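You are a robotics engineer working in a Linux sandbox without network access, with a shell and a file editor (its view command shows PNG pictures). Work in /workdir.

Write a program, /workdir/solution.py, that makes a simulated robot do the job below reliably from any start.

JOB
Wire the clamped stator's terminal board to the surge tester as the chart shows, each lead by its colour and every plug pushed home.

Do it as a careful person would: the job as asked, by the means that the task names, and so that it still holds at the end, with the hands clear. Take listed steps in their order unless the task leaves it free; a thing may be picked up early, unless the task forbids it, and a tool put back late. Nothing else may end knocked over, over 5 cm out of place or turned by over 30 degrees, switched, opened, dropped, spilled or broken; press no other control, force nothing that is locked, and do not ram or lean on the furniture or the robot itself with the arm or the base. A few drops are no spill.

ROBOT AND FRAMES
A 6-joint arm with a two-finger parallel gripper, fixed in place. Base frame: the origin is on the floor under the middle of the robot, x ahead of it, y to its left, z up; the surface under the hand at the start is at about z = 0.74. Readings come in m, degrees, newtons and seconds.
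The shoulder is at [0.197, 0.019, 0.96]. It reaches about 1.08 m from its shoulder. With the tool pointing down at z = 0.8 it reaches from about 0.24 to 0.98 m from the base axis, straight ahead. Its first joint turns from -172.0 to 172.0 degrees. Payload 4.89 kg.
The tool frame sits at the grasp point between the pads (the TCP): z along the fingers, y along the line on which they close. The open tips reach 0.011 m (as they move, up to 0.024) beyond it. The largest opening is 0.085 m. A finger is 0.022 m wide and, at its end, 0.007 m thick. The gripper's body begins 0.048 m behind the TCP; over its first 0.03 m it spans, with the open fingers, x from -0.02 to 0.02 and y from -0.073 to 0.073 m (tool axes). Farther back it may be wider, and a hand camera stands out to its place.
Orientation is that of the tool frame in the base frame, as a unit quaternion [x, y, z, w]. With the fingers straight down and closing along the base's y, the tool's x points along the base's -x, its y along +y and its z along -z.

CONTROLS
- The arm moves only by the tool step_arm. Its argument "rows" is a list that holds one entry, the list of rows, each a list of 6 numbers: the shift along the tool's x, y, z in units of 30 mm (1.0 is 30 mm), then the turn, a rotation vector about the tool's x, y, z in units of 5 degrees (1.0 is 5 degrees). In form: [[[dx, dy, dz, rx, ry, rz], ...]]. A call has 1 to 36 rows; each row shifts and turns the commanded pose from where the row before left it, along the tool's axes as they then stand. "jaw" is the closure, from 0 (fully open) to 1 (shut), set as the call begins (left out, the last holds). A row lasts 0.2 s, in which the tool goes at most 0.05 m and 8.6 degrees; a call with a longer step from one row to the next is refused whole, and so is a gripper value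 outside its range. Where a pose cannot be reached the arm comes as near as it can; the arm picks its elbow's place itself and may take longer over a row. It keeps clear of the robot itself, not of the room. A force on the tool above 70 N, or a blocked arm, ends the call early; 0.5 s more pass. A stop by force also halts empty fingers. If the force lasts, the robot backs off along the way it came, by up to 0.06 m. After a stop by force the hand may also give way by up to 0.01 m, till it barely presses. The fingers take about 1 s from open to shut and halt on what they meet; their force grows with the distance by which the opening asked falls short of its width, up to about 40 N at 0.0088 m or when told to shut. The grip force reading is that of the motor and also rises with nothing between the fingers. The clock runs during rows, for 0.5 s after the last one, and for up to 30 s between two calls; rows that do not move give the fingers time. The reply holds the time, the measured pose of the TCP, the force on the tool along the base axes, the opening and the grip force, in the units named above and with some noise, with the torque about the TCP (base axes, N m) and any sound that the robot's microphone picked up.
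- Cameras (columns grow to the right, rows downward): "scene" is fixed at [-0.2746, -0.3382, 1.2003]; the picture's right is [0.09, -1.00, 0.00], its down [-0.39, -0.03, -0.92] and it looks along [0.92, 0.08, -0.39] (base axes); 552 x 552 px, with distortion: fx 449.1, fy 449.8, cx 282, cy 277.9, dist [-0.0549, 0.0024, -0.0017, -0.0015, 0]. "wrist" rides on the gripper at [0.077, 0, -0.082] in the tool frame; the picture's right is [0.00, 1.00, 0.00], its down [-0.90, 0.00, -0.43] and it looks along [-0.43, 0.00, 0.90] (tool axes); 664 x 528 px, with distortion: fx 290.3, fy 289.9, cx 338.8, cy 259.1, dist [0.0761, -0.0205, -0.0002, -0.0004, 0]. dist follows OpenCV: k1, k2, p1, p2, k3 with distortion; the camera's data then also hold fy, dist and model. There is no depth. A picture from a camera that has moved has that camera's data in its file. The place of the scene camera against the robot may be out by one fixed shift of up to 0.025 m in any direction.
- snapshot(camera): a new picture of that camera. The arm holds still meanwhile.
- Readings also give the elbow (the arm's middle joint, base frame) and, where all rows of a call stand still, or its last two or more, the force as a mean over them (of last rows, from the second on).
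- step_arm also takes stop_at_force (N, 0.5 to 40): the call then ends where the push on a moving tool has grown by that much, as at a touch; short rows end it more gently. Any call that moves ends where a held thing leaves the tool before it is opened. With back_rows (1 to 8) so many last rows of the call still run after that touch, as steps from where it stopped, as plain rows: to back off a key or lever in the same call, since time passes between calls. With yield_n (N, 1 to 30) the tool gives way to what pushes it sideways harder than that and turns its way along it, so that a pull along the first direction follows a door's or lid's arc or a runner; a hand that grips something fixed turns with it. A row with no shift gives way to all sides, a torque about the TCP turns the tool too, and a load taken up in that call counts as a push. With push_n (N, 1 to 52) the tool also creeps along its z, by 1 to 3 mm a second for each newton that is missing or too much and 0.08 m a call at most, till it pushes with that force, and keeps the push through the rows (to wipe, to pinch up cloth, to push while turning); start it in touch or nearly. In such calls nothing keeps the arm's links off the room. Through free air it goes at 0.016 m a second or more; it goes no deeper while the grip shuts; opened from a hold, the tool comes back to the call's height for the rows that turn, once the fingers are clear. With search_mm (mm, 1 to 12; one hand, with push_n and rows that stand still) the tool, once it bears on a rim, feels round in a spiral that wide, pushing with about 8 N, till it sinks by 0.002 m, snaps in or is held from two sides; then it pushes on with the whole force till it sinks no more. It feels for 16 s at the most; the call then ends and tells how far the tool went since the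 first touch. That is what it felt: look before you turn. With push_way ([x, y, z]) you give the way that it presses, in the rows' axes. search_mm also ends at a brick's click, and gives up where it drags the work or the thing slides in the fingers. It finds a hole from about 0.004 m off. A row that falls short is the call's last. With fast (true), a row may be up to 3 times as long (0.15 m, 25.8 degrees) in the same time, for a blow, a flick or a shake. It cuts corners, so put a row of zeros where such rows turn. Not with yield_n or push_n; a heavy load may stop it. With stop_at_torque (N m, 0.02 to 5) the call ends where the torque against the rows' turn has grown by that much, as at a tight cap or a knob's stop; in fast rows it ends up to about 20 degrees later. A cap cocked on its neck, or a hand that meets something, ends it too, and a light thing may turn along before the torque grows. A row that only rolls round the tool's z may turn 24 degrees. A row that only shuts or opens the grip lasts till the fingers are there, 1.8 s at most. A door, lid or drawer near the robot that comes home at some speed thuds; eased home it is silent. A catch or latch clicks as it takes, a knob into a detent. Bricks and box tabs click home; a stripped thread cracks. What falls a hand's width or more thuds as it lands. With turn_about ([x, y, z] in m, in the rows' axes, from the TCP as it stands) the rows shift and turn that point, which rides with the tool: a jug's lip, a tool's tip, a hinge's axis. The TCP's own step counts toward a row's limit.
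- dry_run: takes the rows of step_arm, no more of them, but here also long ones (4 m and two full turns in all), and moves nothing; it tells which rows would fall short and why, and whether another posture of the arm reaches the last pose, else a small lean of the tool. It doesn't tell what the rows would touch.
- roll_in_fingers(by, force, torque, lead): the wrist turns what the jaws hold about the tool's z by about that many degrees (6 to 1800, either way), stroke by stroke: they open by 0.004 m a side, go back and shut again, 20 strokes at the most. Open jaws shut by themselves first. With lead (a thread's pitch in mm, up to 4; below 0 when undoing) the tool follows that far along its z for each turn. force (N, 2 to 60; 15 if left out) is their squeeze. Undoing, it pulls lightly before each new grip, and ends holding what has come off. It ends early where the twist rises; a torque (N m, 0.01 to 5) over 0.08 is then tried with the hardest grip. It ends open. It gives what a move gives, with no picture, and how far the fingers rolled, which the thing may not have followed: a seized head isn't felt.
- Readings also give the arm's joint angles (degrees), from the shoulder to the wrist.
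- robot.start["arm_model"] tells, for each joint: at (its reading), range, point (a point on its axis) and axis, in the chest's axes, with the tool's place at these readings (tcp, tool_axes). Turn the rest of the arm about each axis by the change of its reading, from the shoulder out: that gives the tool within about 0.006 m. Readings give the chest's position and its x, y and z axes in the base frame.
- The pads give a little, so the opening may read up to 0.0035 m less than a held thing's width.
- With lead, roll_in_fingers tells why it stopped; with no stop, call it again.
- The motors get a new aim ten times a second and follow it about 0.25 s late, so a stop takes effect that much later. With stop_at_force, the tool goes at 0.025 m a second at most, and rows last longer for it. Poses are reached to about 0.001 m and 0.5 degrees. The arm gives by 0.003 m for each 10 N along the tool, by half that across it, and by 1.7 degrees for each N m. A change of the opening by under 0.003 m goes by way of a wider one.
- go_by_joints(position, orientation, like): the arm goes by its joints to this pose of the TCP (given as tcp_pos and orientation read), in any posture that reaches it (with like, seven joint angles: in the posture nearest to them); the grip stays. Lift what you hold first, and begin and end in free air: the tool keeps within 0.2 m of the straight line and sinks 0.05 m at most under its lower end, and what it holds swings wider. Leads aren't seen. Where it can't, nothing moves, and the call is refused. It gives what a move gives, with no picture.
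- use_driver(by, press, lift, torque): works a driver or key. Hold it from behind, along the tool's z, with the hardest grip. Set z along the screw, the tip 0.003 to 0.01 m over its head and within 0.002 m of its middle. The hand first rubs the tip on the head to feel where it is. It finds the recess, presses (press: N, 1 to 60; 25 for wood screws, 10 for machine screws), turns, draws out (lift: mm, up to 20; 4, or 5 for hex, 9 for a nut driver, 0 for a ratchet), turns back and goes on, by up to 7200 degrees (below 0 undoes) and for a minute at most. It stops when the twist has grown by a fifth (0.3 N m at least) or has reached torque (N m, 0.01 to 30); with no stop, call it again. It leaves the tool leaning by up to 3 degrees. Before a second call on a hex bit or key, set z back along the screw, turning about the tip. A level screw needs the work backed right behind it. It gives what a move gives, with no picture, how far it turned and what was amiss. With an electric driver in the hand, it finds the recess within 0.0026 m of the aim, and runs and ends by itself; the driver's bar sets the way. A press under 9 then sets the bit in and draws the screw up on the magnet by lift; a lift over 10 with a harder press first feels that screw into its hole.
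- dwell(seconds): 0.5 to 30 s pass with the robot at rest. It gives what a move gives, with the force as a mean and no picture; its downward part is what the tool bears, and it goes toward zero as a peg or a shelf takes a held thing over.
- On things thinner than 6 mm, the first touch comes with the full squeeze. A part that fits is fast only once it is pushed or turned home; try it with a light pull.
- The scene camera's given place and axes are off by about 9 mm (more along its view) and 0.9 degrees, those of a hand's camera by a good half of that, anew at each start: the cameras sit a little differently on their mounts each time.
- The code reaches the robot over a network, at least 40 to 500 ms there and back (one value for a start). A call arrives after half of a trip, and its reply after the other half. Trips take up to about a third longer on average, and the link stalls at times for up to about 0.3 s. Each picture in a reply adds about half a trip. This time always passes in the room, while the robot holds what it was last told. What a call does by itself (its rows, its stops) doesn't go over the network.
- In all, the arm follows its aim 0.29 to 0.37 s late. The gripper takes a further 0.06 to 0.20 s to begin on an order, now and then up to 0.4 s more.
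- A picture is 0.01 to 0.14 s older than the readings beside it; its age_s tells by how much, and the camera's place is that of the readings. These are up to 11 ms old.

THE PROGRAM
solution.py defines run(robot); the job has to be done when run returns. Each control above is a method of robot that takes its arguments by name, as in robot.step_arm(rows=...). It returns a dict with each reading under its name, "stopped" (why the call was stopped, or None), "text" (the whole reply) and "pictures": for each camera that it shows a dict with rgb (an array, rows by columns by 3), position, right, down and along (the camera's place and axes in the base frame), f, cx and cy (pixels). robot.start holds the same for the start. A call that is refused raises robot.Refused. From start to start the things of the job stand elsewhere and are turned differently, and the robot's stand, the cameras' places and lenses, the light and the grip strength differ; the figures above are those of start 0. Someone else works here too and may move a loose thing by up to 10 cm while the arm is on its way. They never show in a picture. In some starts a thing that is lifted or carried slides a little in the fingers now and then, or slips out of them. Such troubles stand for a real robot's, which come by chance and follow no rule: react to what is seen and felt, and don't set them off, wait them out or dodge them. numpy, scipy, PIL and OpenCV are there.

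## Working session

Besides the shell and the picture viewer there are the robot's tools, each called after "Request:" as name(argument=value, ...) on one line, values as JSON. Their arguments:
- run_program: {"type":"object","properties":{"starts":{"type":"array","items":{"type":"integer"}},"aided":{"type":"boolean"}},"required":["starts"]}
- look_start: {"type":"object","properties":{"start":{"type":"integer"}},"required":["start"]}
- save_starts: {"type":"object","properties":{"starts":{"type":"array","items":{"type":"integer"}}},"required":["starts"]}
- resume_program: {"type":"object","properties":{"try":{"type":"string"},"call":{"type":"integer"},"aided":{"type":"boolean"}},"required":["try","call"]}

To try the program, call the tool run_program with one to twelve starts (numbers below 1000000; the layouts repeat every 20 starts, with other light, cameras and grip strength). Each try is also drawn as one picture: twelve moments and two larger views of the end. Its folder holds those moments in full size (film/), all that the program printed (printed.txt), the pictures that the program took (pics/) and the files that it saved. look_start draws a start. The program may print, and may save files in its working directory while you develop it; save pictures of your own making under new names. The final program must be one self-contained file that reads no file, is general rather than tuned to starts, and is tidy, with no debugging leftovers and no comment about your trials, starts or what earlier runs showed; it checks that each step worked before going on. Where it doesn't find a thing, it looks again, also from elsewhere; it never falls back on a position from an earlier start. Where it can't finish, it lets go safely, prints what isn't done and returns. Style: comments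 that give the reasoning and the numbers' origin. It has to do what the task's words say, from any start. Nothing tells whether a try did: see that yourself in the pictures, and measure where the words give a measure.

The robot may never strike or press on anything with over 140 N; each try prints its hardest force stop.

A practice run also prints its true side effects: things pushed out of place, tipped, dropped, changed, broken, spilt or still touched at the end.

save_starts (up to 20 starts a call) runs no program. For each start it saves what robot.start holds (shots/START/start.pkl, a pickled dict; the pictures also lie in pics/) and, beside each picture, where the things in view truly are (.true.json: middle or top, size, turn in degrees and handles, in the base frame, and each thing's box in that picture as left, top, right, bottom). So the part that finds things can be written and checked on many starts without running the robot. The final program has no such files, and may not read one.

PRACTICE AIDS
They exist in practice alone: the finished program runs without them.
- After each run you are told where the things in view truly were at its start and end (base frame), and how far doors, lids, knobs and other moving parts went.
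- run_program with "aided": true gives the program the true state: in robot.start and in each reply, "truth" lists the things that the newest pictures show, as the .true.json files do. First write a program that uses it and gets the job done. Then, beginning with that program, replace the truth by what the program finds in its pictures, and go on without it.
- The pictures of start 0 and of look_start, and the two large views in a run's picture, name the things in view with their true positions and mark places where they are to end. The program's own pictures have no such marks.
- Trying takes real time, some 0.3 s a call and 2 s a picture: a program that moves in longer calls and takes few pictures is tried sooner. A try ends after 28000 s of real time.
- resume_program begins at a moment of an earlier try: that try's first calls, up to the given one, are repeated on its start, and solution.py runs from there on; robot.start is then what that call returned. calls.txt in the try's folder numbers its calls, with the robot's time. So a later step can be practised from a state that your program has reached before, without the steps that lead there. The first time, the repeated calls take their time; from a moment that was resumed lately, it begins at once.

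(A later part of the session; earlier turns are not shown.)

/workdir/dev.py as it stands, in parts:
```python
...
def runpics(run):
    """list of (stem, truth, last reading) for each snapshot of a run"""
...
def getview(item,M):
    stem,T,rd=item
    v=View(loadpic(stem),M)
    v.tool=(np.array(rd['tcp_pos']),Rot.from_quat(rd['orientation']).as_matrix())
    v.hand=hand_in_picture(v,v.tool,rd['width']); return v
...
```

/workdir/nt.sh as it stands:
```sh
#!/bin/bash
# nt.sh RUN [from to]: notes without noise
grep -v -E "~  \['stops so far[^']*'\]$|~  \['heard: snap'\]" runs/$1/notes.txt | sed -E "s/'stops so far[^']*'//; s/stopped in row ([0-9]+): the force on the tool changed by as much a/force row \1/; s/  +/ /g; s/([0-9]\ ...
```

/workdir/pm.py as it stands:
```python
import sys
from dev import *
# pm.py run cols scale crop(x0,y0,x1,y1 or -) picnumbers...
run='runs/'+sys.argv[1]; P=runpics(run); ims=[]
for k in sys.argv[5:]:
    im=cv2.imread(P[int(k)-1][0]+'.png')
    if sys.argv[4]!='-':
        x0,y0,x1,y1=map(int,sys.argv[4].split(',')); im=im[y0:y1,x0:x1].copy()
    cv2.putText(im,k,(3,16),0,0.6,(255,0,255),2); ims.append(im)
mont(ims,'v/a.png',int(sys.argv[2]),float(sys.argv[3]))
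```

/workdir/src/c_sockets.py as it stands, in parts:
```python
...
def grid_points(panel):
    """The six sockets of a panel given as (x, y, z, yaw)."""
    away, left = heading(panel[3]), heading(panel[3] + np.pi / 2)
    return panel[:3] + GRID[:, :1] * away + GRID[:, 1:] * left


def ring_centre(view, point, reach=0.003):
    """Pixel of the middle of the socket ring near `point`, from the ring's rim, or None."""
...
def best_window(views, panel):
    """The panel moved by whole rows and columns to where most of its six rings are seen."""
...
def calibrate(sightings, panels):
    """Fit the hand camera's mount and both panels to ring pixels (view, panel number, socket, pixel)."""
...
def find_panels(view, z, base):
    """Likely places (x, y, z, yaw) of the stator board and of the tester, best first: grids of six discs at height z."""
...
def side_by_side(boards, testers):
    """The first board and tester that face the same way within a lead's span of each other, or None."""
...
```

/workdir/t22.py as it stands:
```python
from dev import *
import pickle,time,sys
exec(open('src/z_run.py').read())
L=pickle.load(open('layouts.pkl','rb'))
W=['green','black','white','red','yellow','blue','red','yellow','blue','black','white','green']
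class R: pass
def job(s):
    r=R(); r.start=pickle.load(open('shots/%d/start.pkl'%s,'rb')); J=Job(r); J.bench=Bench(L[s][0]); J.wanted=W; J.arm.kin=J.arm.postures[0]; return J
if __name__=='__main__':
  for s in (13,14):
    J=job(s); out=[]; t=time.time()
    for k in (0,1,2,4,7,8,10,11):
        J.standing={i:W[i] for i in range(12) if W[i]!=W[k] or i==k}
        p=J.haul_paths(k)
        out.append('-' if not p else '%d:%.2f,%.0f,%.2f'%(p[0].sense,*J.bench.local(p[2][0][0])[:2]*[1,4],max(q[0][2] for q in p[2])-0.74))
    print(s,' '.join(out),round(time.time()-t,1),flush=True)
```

View /workdir/v/a.png

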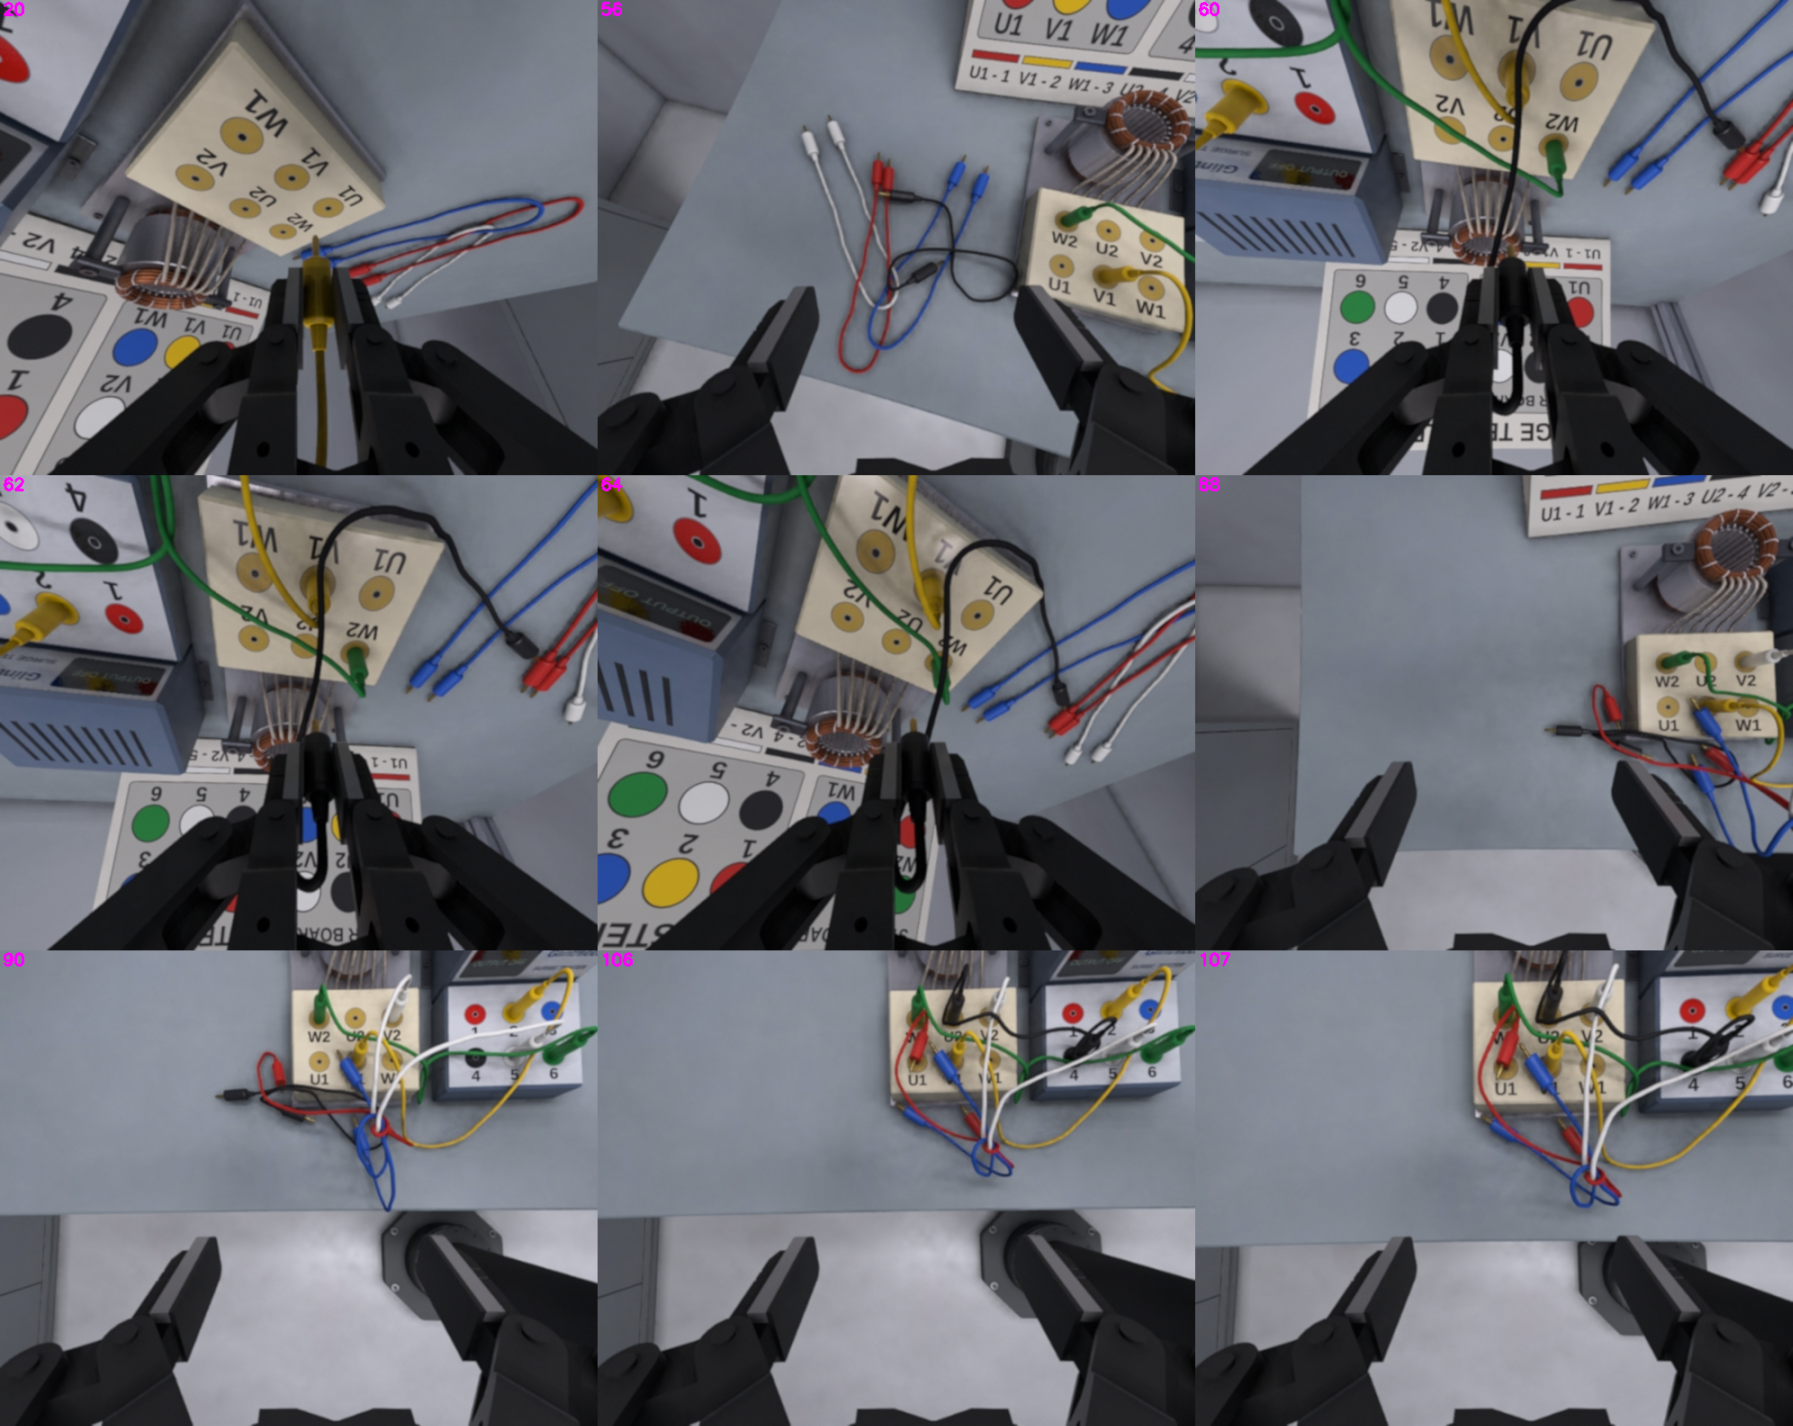

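```bash
cd /workdir; ./nt.sh 015_start8 | grep -v -E "near|\] grip|\] in |\] home |\] held" | cut -c1-150 | head -70; ./nt.sh 015_start16; python3 pm.py 015_start16 3 0.8 - 1 2 3 4 5 6
```

```text
[9 p4 t23.6] survey 47 0.134 [ 0.001 0.002 -0.000 0.001 -0.003 -0.004] [array([ 0.680, -0.083, 0.78 , -0.782]), array([ 0.549, -0.215, 0.780, -0.783 ]
[17 p8 t60.3] seen yel 1.00 2.2, yel 1.00 4.6, gre 1.00 3.5, gre 1.00 3.0, bla 1.00 3.3, bla 1.00 6.6, []
[17 p8 t60.3] == yellow 7 connect 2 0
[17 p8 t60.3] plan -1 45.0 -50.0 [ 0.111 -0.220 0.007]
[29 p11 t99.5] ~ force row 6 []
[37 p12 t124.2] seen yel 1.00 0.2, gre 1.00 3.5, gre 1.00 3.0, bla 1.00 3.3, bla 1.00 6.6, []
[37 p12 t124.2] == yellow 4 connect 1 0
[37 p12 t124.2] plan -1 30.0 -30.0 [ 0.020 -0.276 0.007]
[57 p16 t211.0] seen gre 1.00 3.5, gre 1.00 2.9, bla 1.00 3.3, bla 1.00 6.6, []
[57 p16 t211.0] == green 11 connect 2 0
[57 p16 t211.0] plan -1 30.0 -50.0 [ 0.024 -0.292 0.007]
[76 p20 t274.1] seen gre 0.82 1.9, bla 1.00 3.3, bla 1.00 6.6, []
[78 p21 t287.1] == green 0 connect 1 0
[78 p21 t287.1] plan -1 35.0 -30.0 [ 0.026 -0.348 0.007]
[91 p24 t325.9] ~ force row 8 []
[98 p25 t349.0] seen bla 0.88 0.8, []
[100 p26 t361.5] == black 9 connect 1 0
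[100 p26 t361.5] == black 9 move_plug 1 0
[100 p26 t361.5] move [-0.115 -0.016 0.007] [-0.12 -0.06 0.007] 74.269 -0.016 -1 0 0.0
[105 p27 t391.4] ~ force row 6 []
[107 p27 t399.3] ~ force row 1 []
[107 p27 t399.3] trouble the hand was stopped on its way: force row 1s was asked; the commanded pose now lies on the row's line, as far along as the t
[108 p27 t400.8] ~ stopped in row 3: the held thing left the tool; the commande []
[115 p29 t425.8] seen bla 0.94 1.4, ['bla']
[117 p30 t433.5] == black 9 connect 1 1
[117 p30 t433.5] == black 9 move_plug 1 1
[117 p30 t433.5] move [-0.115 -0.015 0.007] [-0.12 -0.21 0.007] 74.982 -0.016 -1 0 0.0
[125 p31 t479.4] ~ force row 4 []
[127 p31 t485.2] ~ ['heard: thud, thud']
[127 p31 t485.2] lean 30.0 -50.0 [ 0.020 0.176 -0.601]
[129 p32 t487.8] trouble the fingers closed to 0.0 mm, not on what they were meant for alone
[144 p38 t555.8] seen red 1.00 9.1, red 1.00 3.5, blu 1.00 2.2, blu 1.00 4.5, whi 1.00 4.4, whi 1.00 4.0, ['bla']
[146 p39 t566.2] == blue 5 connect 2 0
[146 p39 t566.2] == blue 5 move_plug 2 0
[146 p39 t566.2] move [0.156 0.216 0.007] [0.09 0.27 0.007] -10.311 -0.016 1 3.141 0.261
[155 p40 t603.1] ~ force row 5 []
[159 p41 t613.2] seen red 1.00 6.5, red 1.00 12.1, blu 1.00 5.6, blu 1.00 2.8, whi 1.00 4.4, whi 1.00 4.0, []
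[161 p42 t622.6] == blue 5 connect 2 1
[161 p42 t622.6] == blue 5 connect 2 1
[161 p42 t622.6] == blue 5 move_plug 2 1
[161 p42 t622.6] move [0.092 0.269 0.007] [0.06 0.3 0.007] 2.554 0.016 1 3.141 0.0
[169 p43 t654.3] ~ force row 5 []
[173 p44 t664.2] seen red 1.00 6.1, red 1.00 6.5, blu 1.00 6.3, blu 0.97 3.4, whi 1.00 4.0, whi 0.97 4.6, []
[175 p45 t675.3] == blue 5 connect 2 2
[175 p45 t675.3] plan -1 40.0 50.0 [0.095 0.245 0.007]
[191 p48 t751.5] ~ force row 5 []
[199 p49 t776.7] seen red 1.00 6.5, red 1.00 6.1, blu 1.00 0.8, whi 1.00 4.4, whi 1.00 4.0, []
[199 p49 t776.7] == blue 8 connect 1 0
[199 p49 t776.7] plan -1 35.0 70.0 [0.045 0.338 0.007]
[219 p53 t862.5] seen red 1.00 3.5, red 1.00 3.1, whi 1.00 4.4, whi 1.00 4.0, []
[219 p53 t862.5] == red 3 connect 2 0
[219 p53 t862.5] plan -1 30.0 80.0 [0.207 0.318 0.007]
[239 p57 t941.0] seen red 1.00 0.6, whi 1.00 4.4, whi 1.00 4.0, []
[239 p57 t941.0] == red 6 connect 1 0
[239 p57 t941.0] plan -1 35.0 -50.0 [0.102 0.321 0.007]
[258 p61 t1021.2] seen whi 1.00 4.4, whi 1.00 4.0, []
[258 p61 t1021.2] == white 2 connect 2 0
[258 p61 t1021.2] plan 1 35.0 70.0 [0.126 0.401 0.007]
[280 p65 t1097.1] seen whi 1.00 0.9, []
[280 p65 t1097.1] == white 10 connect 1 0
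[280 p65 t1097.1] plan -1 35.0 -50.0 [-0.017 0.354 0.007]
[295 p68 t1170.5] ~ stopped in row 11: the force on the tool changed by as much []
[324 p80 t1276.2] == black black haul 0 2
[324 p80 t1276.2] trouble no loose black plug was seen
[349 p92 t1369.2] == black black haul 0 6
[349 p92 t1369.2] trouble no loose black plug was seen
[374 p104 t1464.7] == black black haul 0 10
[374 p104 t1464.7] trouble no loose black plug was seen
[399 p116 t1564.5] == black black haul 0 14
[399 p116 t1564.5] trouble no loose black plug was seen
[19 p9 t46.5] end
```

View /workdir/v/a.png

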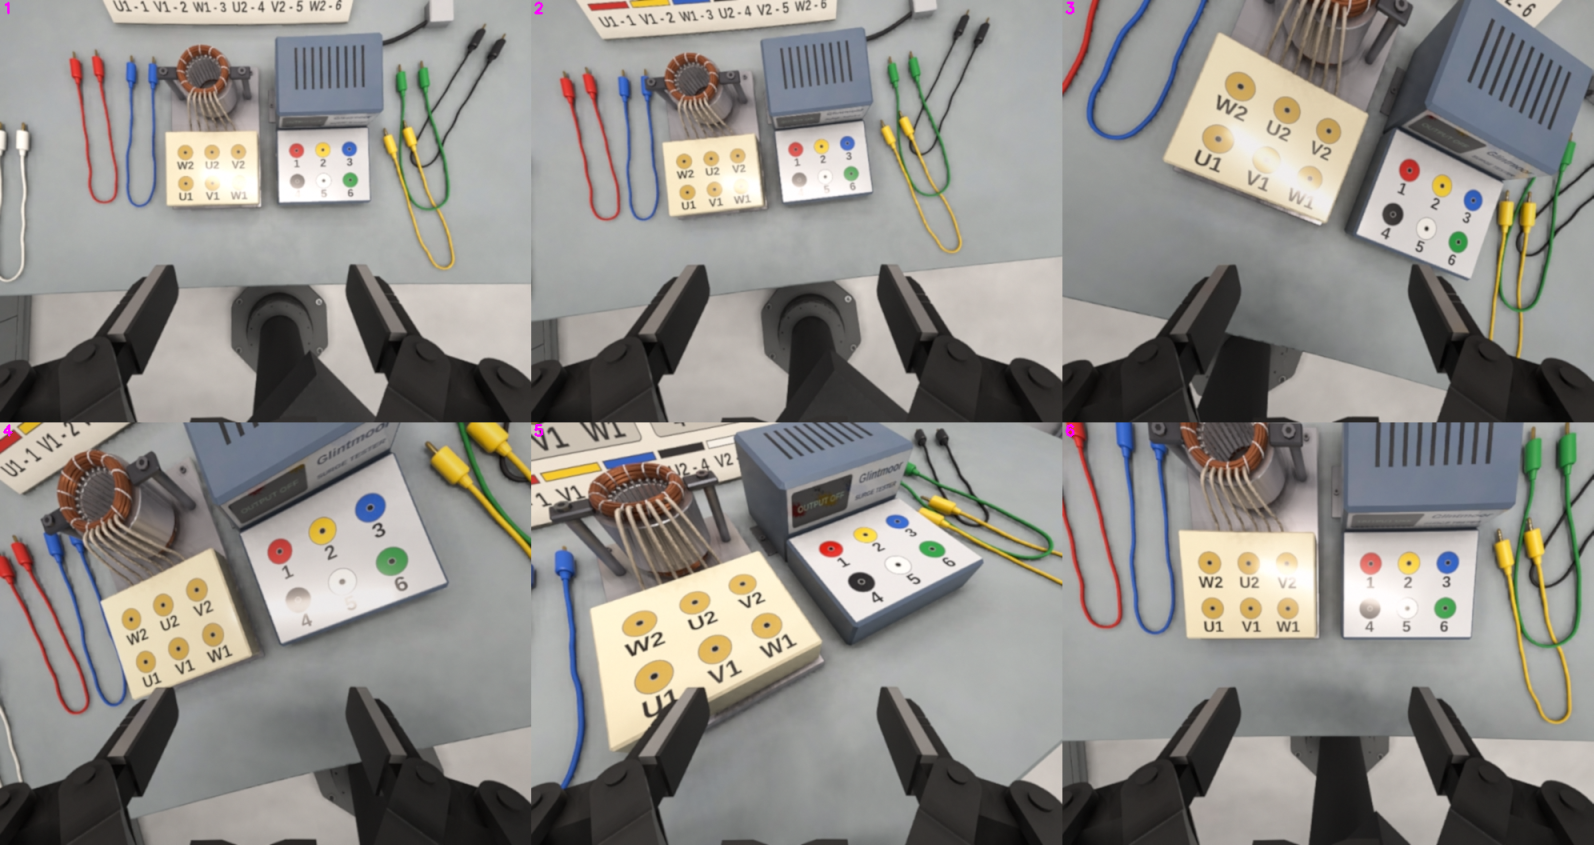

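```bash
cd /workdir; cat > t29.py <<'E'
from t22 import *
P=runpics('runs/015_start16'); V=[getview(p,np.zeros(6)) for p in P]
base=job(16).base
for v in V[:2]:
    b,t=find_panels(v,0.7805,base); print(np.array(b),np.array(t),side_by_side(b,t))
print(np.array(L[16][0]))
panels=side_by_side(*find_panels(V[1],0.7805,base)); views=V[1:5]
for k in range(4):
    panels=[best_window(views,p) for p in panels]; print(np.array(panels))
    for reach in (0.006,0.003,0.002):
        S=[(view,p,i,ring_centre(view,point,reach)) for view in views for p in (0,1) for i,point in enumerate(grid_points(panels[p]))]
        S=[s for s in S if s[3] is not None]
        M,panels,miss=calibrate(S,panels); print(reach,np.bincount([6*s[1]+s[2] for s in S],minlength=12),M,miss)
    views.append(V[5+k])
E
python3 t29.py
```

```text
[] [[ 0.3726 -0.4546  0.7805 -0.7854]
 [ 0.3731 -0.4547  0.7805 -0.8018]
 [ 0.4033 -0.4229  0.7805 -0.769 ]] None
[[ 0.5063 -0.3239  0.7805 -0.7695]] [[ 0.3746 -0.4546  0.7805 -0.7854]
 [ 0.3754 -0.4554  0.7805 -0.7854]
 [ 0.3406 -0.4866  0.7805 -0.7854]] [array([ 0.5063, -0.3239,  0.7805, -0.7695]), array([ 0.3746, -0.4546,  0.7805, -0.7854])]
[[ 0.5091 -0.3367  0.7805 -0.8018]
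 [ 0.3779 -0.4683  0.7805 -0.8013]]
[[ 0.5063 -0.3239  0.7805 -0.7695]
 [ 0.3746 -0.4546  0.7805 -0.7854]]
0.006 [4 4 4 4 4 3 4 4 4 4 0 4] [ 0.0037 -0.0061 -0.0015 -0.0031  0.0055  0.0001] 0.05868465569216901
0.003 [4 4 4 4 4 4 4 4 4 4 0 4] [ 0.0037 -0.0061 -0.0015 -0.0031  0.0055  0.0001] 0.05990305278287073
0.002 [4 4 4 4 4 4 4 4 4 4 0 4] [ 0.0037 -0.0061 -0.0015 -0.0031  0.0055  0.0001] 0.05852596411747251
[[ 0.5041 -0.3309  0.7806 -0.7865]
 [ 0.3724 -0.4622  0.7807 -0.7862]]
0.006 [5 5 4 5 5 5 5 5 5 5 1 5] [ 0.0038 -0.0061 -0.0012 -0.0031  0.0051 -0.0001] 0.24855066620552196
0.003 [5 5 5 5 5 5 5 5 5 5 0 5] [ 0.0037 -0.006  -0.0015 -0.0027  0.0054 -0.001 ] 0.0772300086032785
0.002 [5 5 5 5 5 5 5 5 5 5 0 5] [ 0.0037 -0.006  -0.0015 -0.0028  0.0054 -0.001 ] 0.07547439582666061
[[ 0.5041 -0.3307  0.7806 -0.7852]
 [ 0.3725 -0.4622  0.7808 -0.785 ]]
0.006 [6 6 6 6 6 6 5 5 5 5 1 5] [ 0.0037 -0.006  -0.0015 -0.003   0.0053 -0.0005] 0.15908373163243159
0.003 [6 6 6 6 6 6 6 6 6 6 2 6] [ 0.0037 -0.006  -0.0014 -0.0026  0.0055 -0.0009] 0.0867611188879238
0.002 [6 6 6 6 6 6 6 6 6 6 1 6] [ 0.0037 -0.006  -0.0015 -0.0026  0.0055 -0.0009] 0.0863224572352145
[[ 0.5041 -0.3308  0.7805 -0.7853]
 [ 0.3726 -0.4622  0.7807 -0.7851]]
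0.006 [7 7 7 7 7 7 6 6 6 6 1 6] [ 0.0036 -0.006  -0.0015 -0.0028  0.0054 -0.0018] 0.19336419346803352
0.003 [7 7 7 7 7 7 7 7 7 7 2 7] [ 0.0039 -0.006  -0.0013 -0.0029  0.0053 -0.0001] 0.10702653822513826
0.002 [7 7 7 7 7 7 7 7 7 7 1 7] [ 0.0039 -0.006  -0.0014 -0.003   0.0052 -0.0001] 0.10637786092693136
```

```bash
cd /workdir; python3 pm.py 015_start8 3 0.9 - 8 16 20 25 26 29 30 31 32
```

```text
(no output)
```

View /workdir/v/a.png

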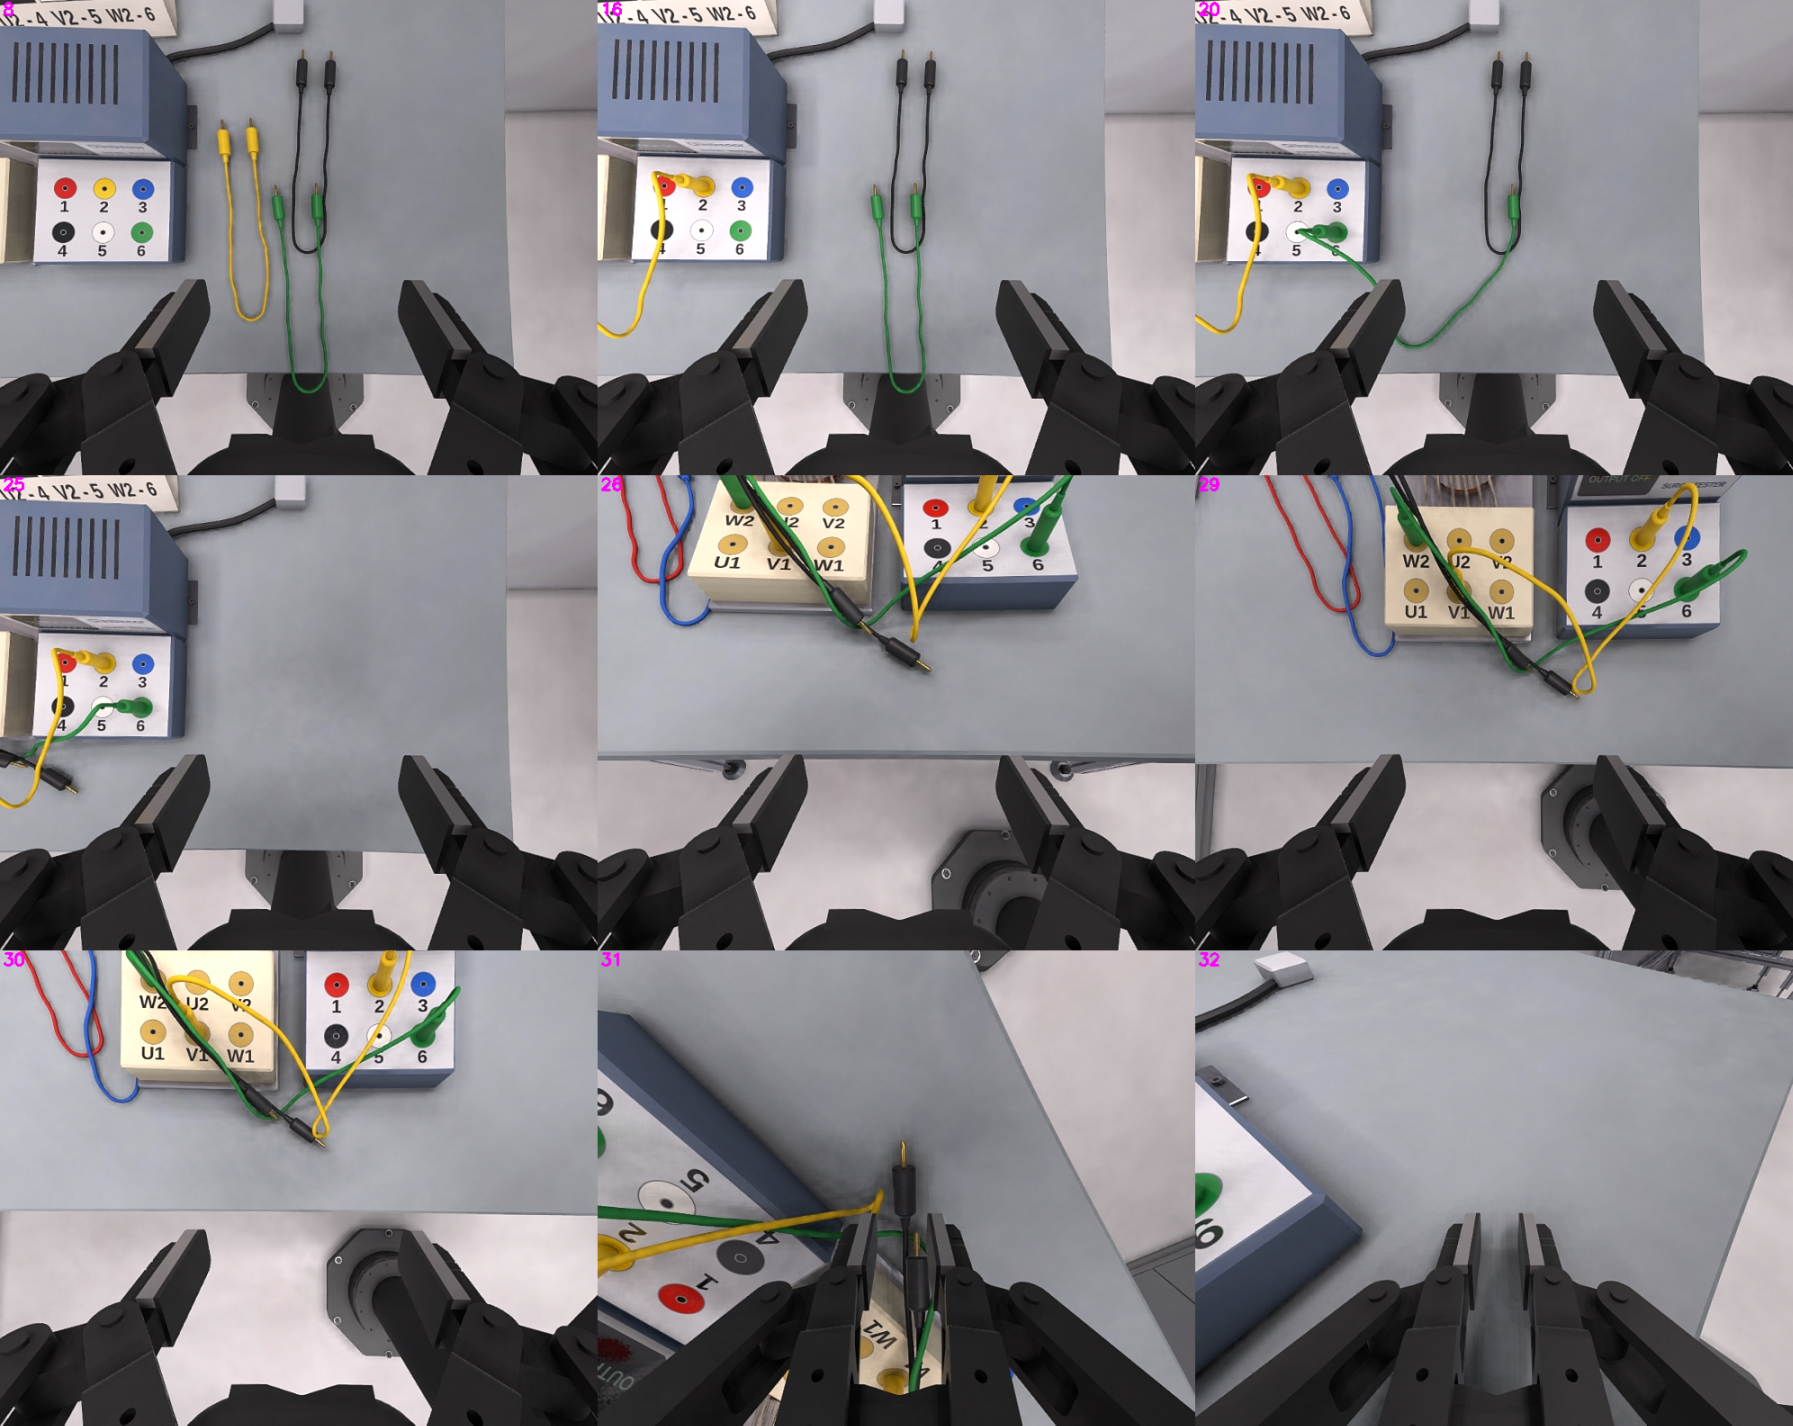

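```bash
cd /workdir; ./nt.sh 013_start16 | grep -E "==|seen" | head -12 | cut -c1-150; cat t25.py; python3 t25.py 015 | tail -30
```

```text
[19 p9 t43.0] seen yel 0.91 8.0, yel 0.94 2.5, gre 1.00 8.4, gre 0.97 5.0, bla 1.00 10.1, bla 0.97 9.9, []
[19 p9 t43.0] == yellow 7 connect 2 0
[39 p13 t92.8] seen yel 1.00 3.1, gre 1.00 2.4, gre 0.97 5.0, bla 1.00 6.7, bla 1.00 7.1, []
[41 p14 t99.9] == green 11 connect 2 0
[41 p14 t99.9] == green 11 move_plug 2 0
[59 p17 t142.4] seen yel 0.97 0.3, gre 1.00 3.2, gre 1.00 4.2, bla 1.00 9.7, bla 1.00 7.1, []
[59 p17 t142.4] == yellow 4 connect 1 0
[80 p21 t231.0] seen gre 1.00 3.2, gre 1.00 3.7, bla 1.00 9.7, bla 0.97 7.2, []
[82 p22 t237.0] == green 11 connect 2 1
[101 p26 t299.6] seen gre 0.97 1.0, bla 1.00 13.1, bla 0.97 3.9, []
[101 p26 t299.6] == green 0 connect 1 0
[122 p30 t351.9] seen bla 1.00 2.3, ['bla', 'bla']
import sys
from dev import *
for run in sorted(glob.glob('runs/%s_*'%sys.argv[1])):
    M,b=runsurvey(run)
    L={json.loads(l)['call']:json.loads(l) for l in open(run+'/log.jsonl')}
    out=[];col=None
    for l in open(run+'/notes.txt'):
        w=l.split(); n=int(w[0][1:])
        if w[3]=='==': col=w[4]; way=w[6]
        if w[3]=='grip' and float(w[4])>0.01: g=(n,float(w[4]))
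        if w[3]=='held' and g:
            a,c=L[g[0]].get('truth'),L[n-1].get('truth')
            def leads(T): return {t['name'].split()[0]:np.array(t['centre']) for t in T or [] if t['name'].endswith('lead')}
            A,C=leads(a),leads(c)
            d={k:np.linalg.norm(A[k]-C[k]) for k in A if k in C and k!=col}
            k=max(d,key=d.get) if d else '-'
            ws=[L[i]['width'] for i in range(g[0],n) if 'width' in L[i]]
            out.append('%s%.1f/%.1f%s'%(col[0],g[1]*1000,ws[-1]*1000,'(%s %d @%d)'%(k[:3],d[k]*1000,g[0]) if d and d[k]>0.04 else '')); g=None
    print(run[5:],' '.join(out))
015_start0 g14.7/14.7 b14.9/14.9 y14.8/14.8(gre 69 @104) b14.8/14.8(gre 113 @124) y14.7/14.7 b14.7/14.7(gre 149 @228) b15.0/15.0 r14.8/14.8 r14.9/14.9 w14.7/14.7 w15.1/15.1 g15.0/15.0 g15.0/15.0
015_start1 y14.6/14.6 y14.7/14.7 g14.8/14.8(bla 52 @62) g14.9/14.9(bla 322 @83) b15.2/14.7 b14.9/14.9 b14.6/14.6 b14.7/14.7 b14.9/14.9 r14.9/14.9 r14.8/14.8 w14.8/14.8 w14.9/14.9
015_start11 y15.0/15.0 y15.4/15.4 g14.8/14.8 g14.9/14.9 b14.8/14.8 b14.7/14.7 b15.2/15.2 b14.8/14.8 r14.8/14.8 r15.4/15.4 w14.7/14.7 w15.2/15.2
015_start12 y15.0/15.0 y14.8/14.8 g14.8/14.8 g15.1/15.1 b14.6/14.6 b15.3/15.3 r15.0/15.0 r15.0/15.0 b14.7/14.7 b14.9/14.9 w14.5/14.5 w14.8/14.8
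015_start14 y14.6/14.6 y14.6/14.6 b15.0/15.0(gre 43 @100) y14.7/14.7(bla 224 @139) g15.1/15.1 g14.7/15.5 g15.2/14.7 b14.7/14.7 w14.7/14.7(red 218 @398) w14.8/14.8 r14.8/14.8 b14.7/14.7 b14.9/14.9
015_start15 y14.7/14.7 y14.6/14.6(gre 145 @50) g14.7/14.7 g15.0/15.0 b15.0/15.0 b14.5/14.5 b14.9/14.9 b14.6/14.6 w14.6/14.6 w14.9/14.9 r14.7/14.7 r15.0/15.0Traceback (most recent call last):
  File "/workdir/t25.py", line 4, in <module>
    M,b=runsurvey(run)
        ~~~~~~~~~^^^^^
  File "/workdir/dev.py", line 26, in runsurvey
    l=[l for l in t.split('\n') if ' survey ' in l][0]
      ~~~~~~~~~~~~~~~~~~~~~~~~~~~~~~~~~~~~~~~~~~~~~^^^
IndexError: list index out of range
```

```bash
cd /workdir; python3 pm.py 015_start8 2 1.4 - 21 22 23 24
```

```text
(no output)
```

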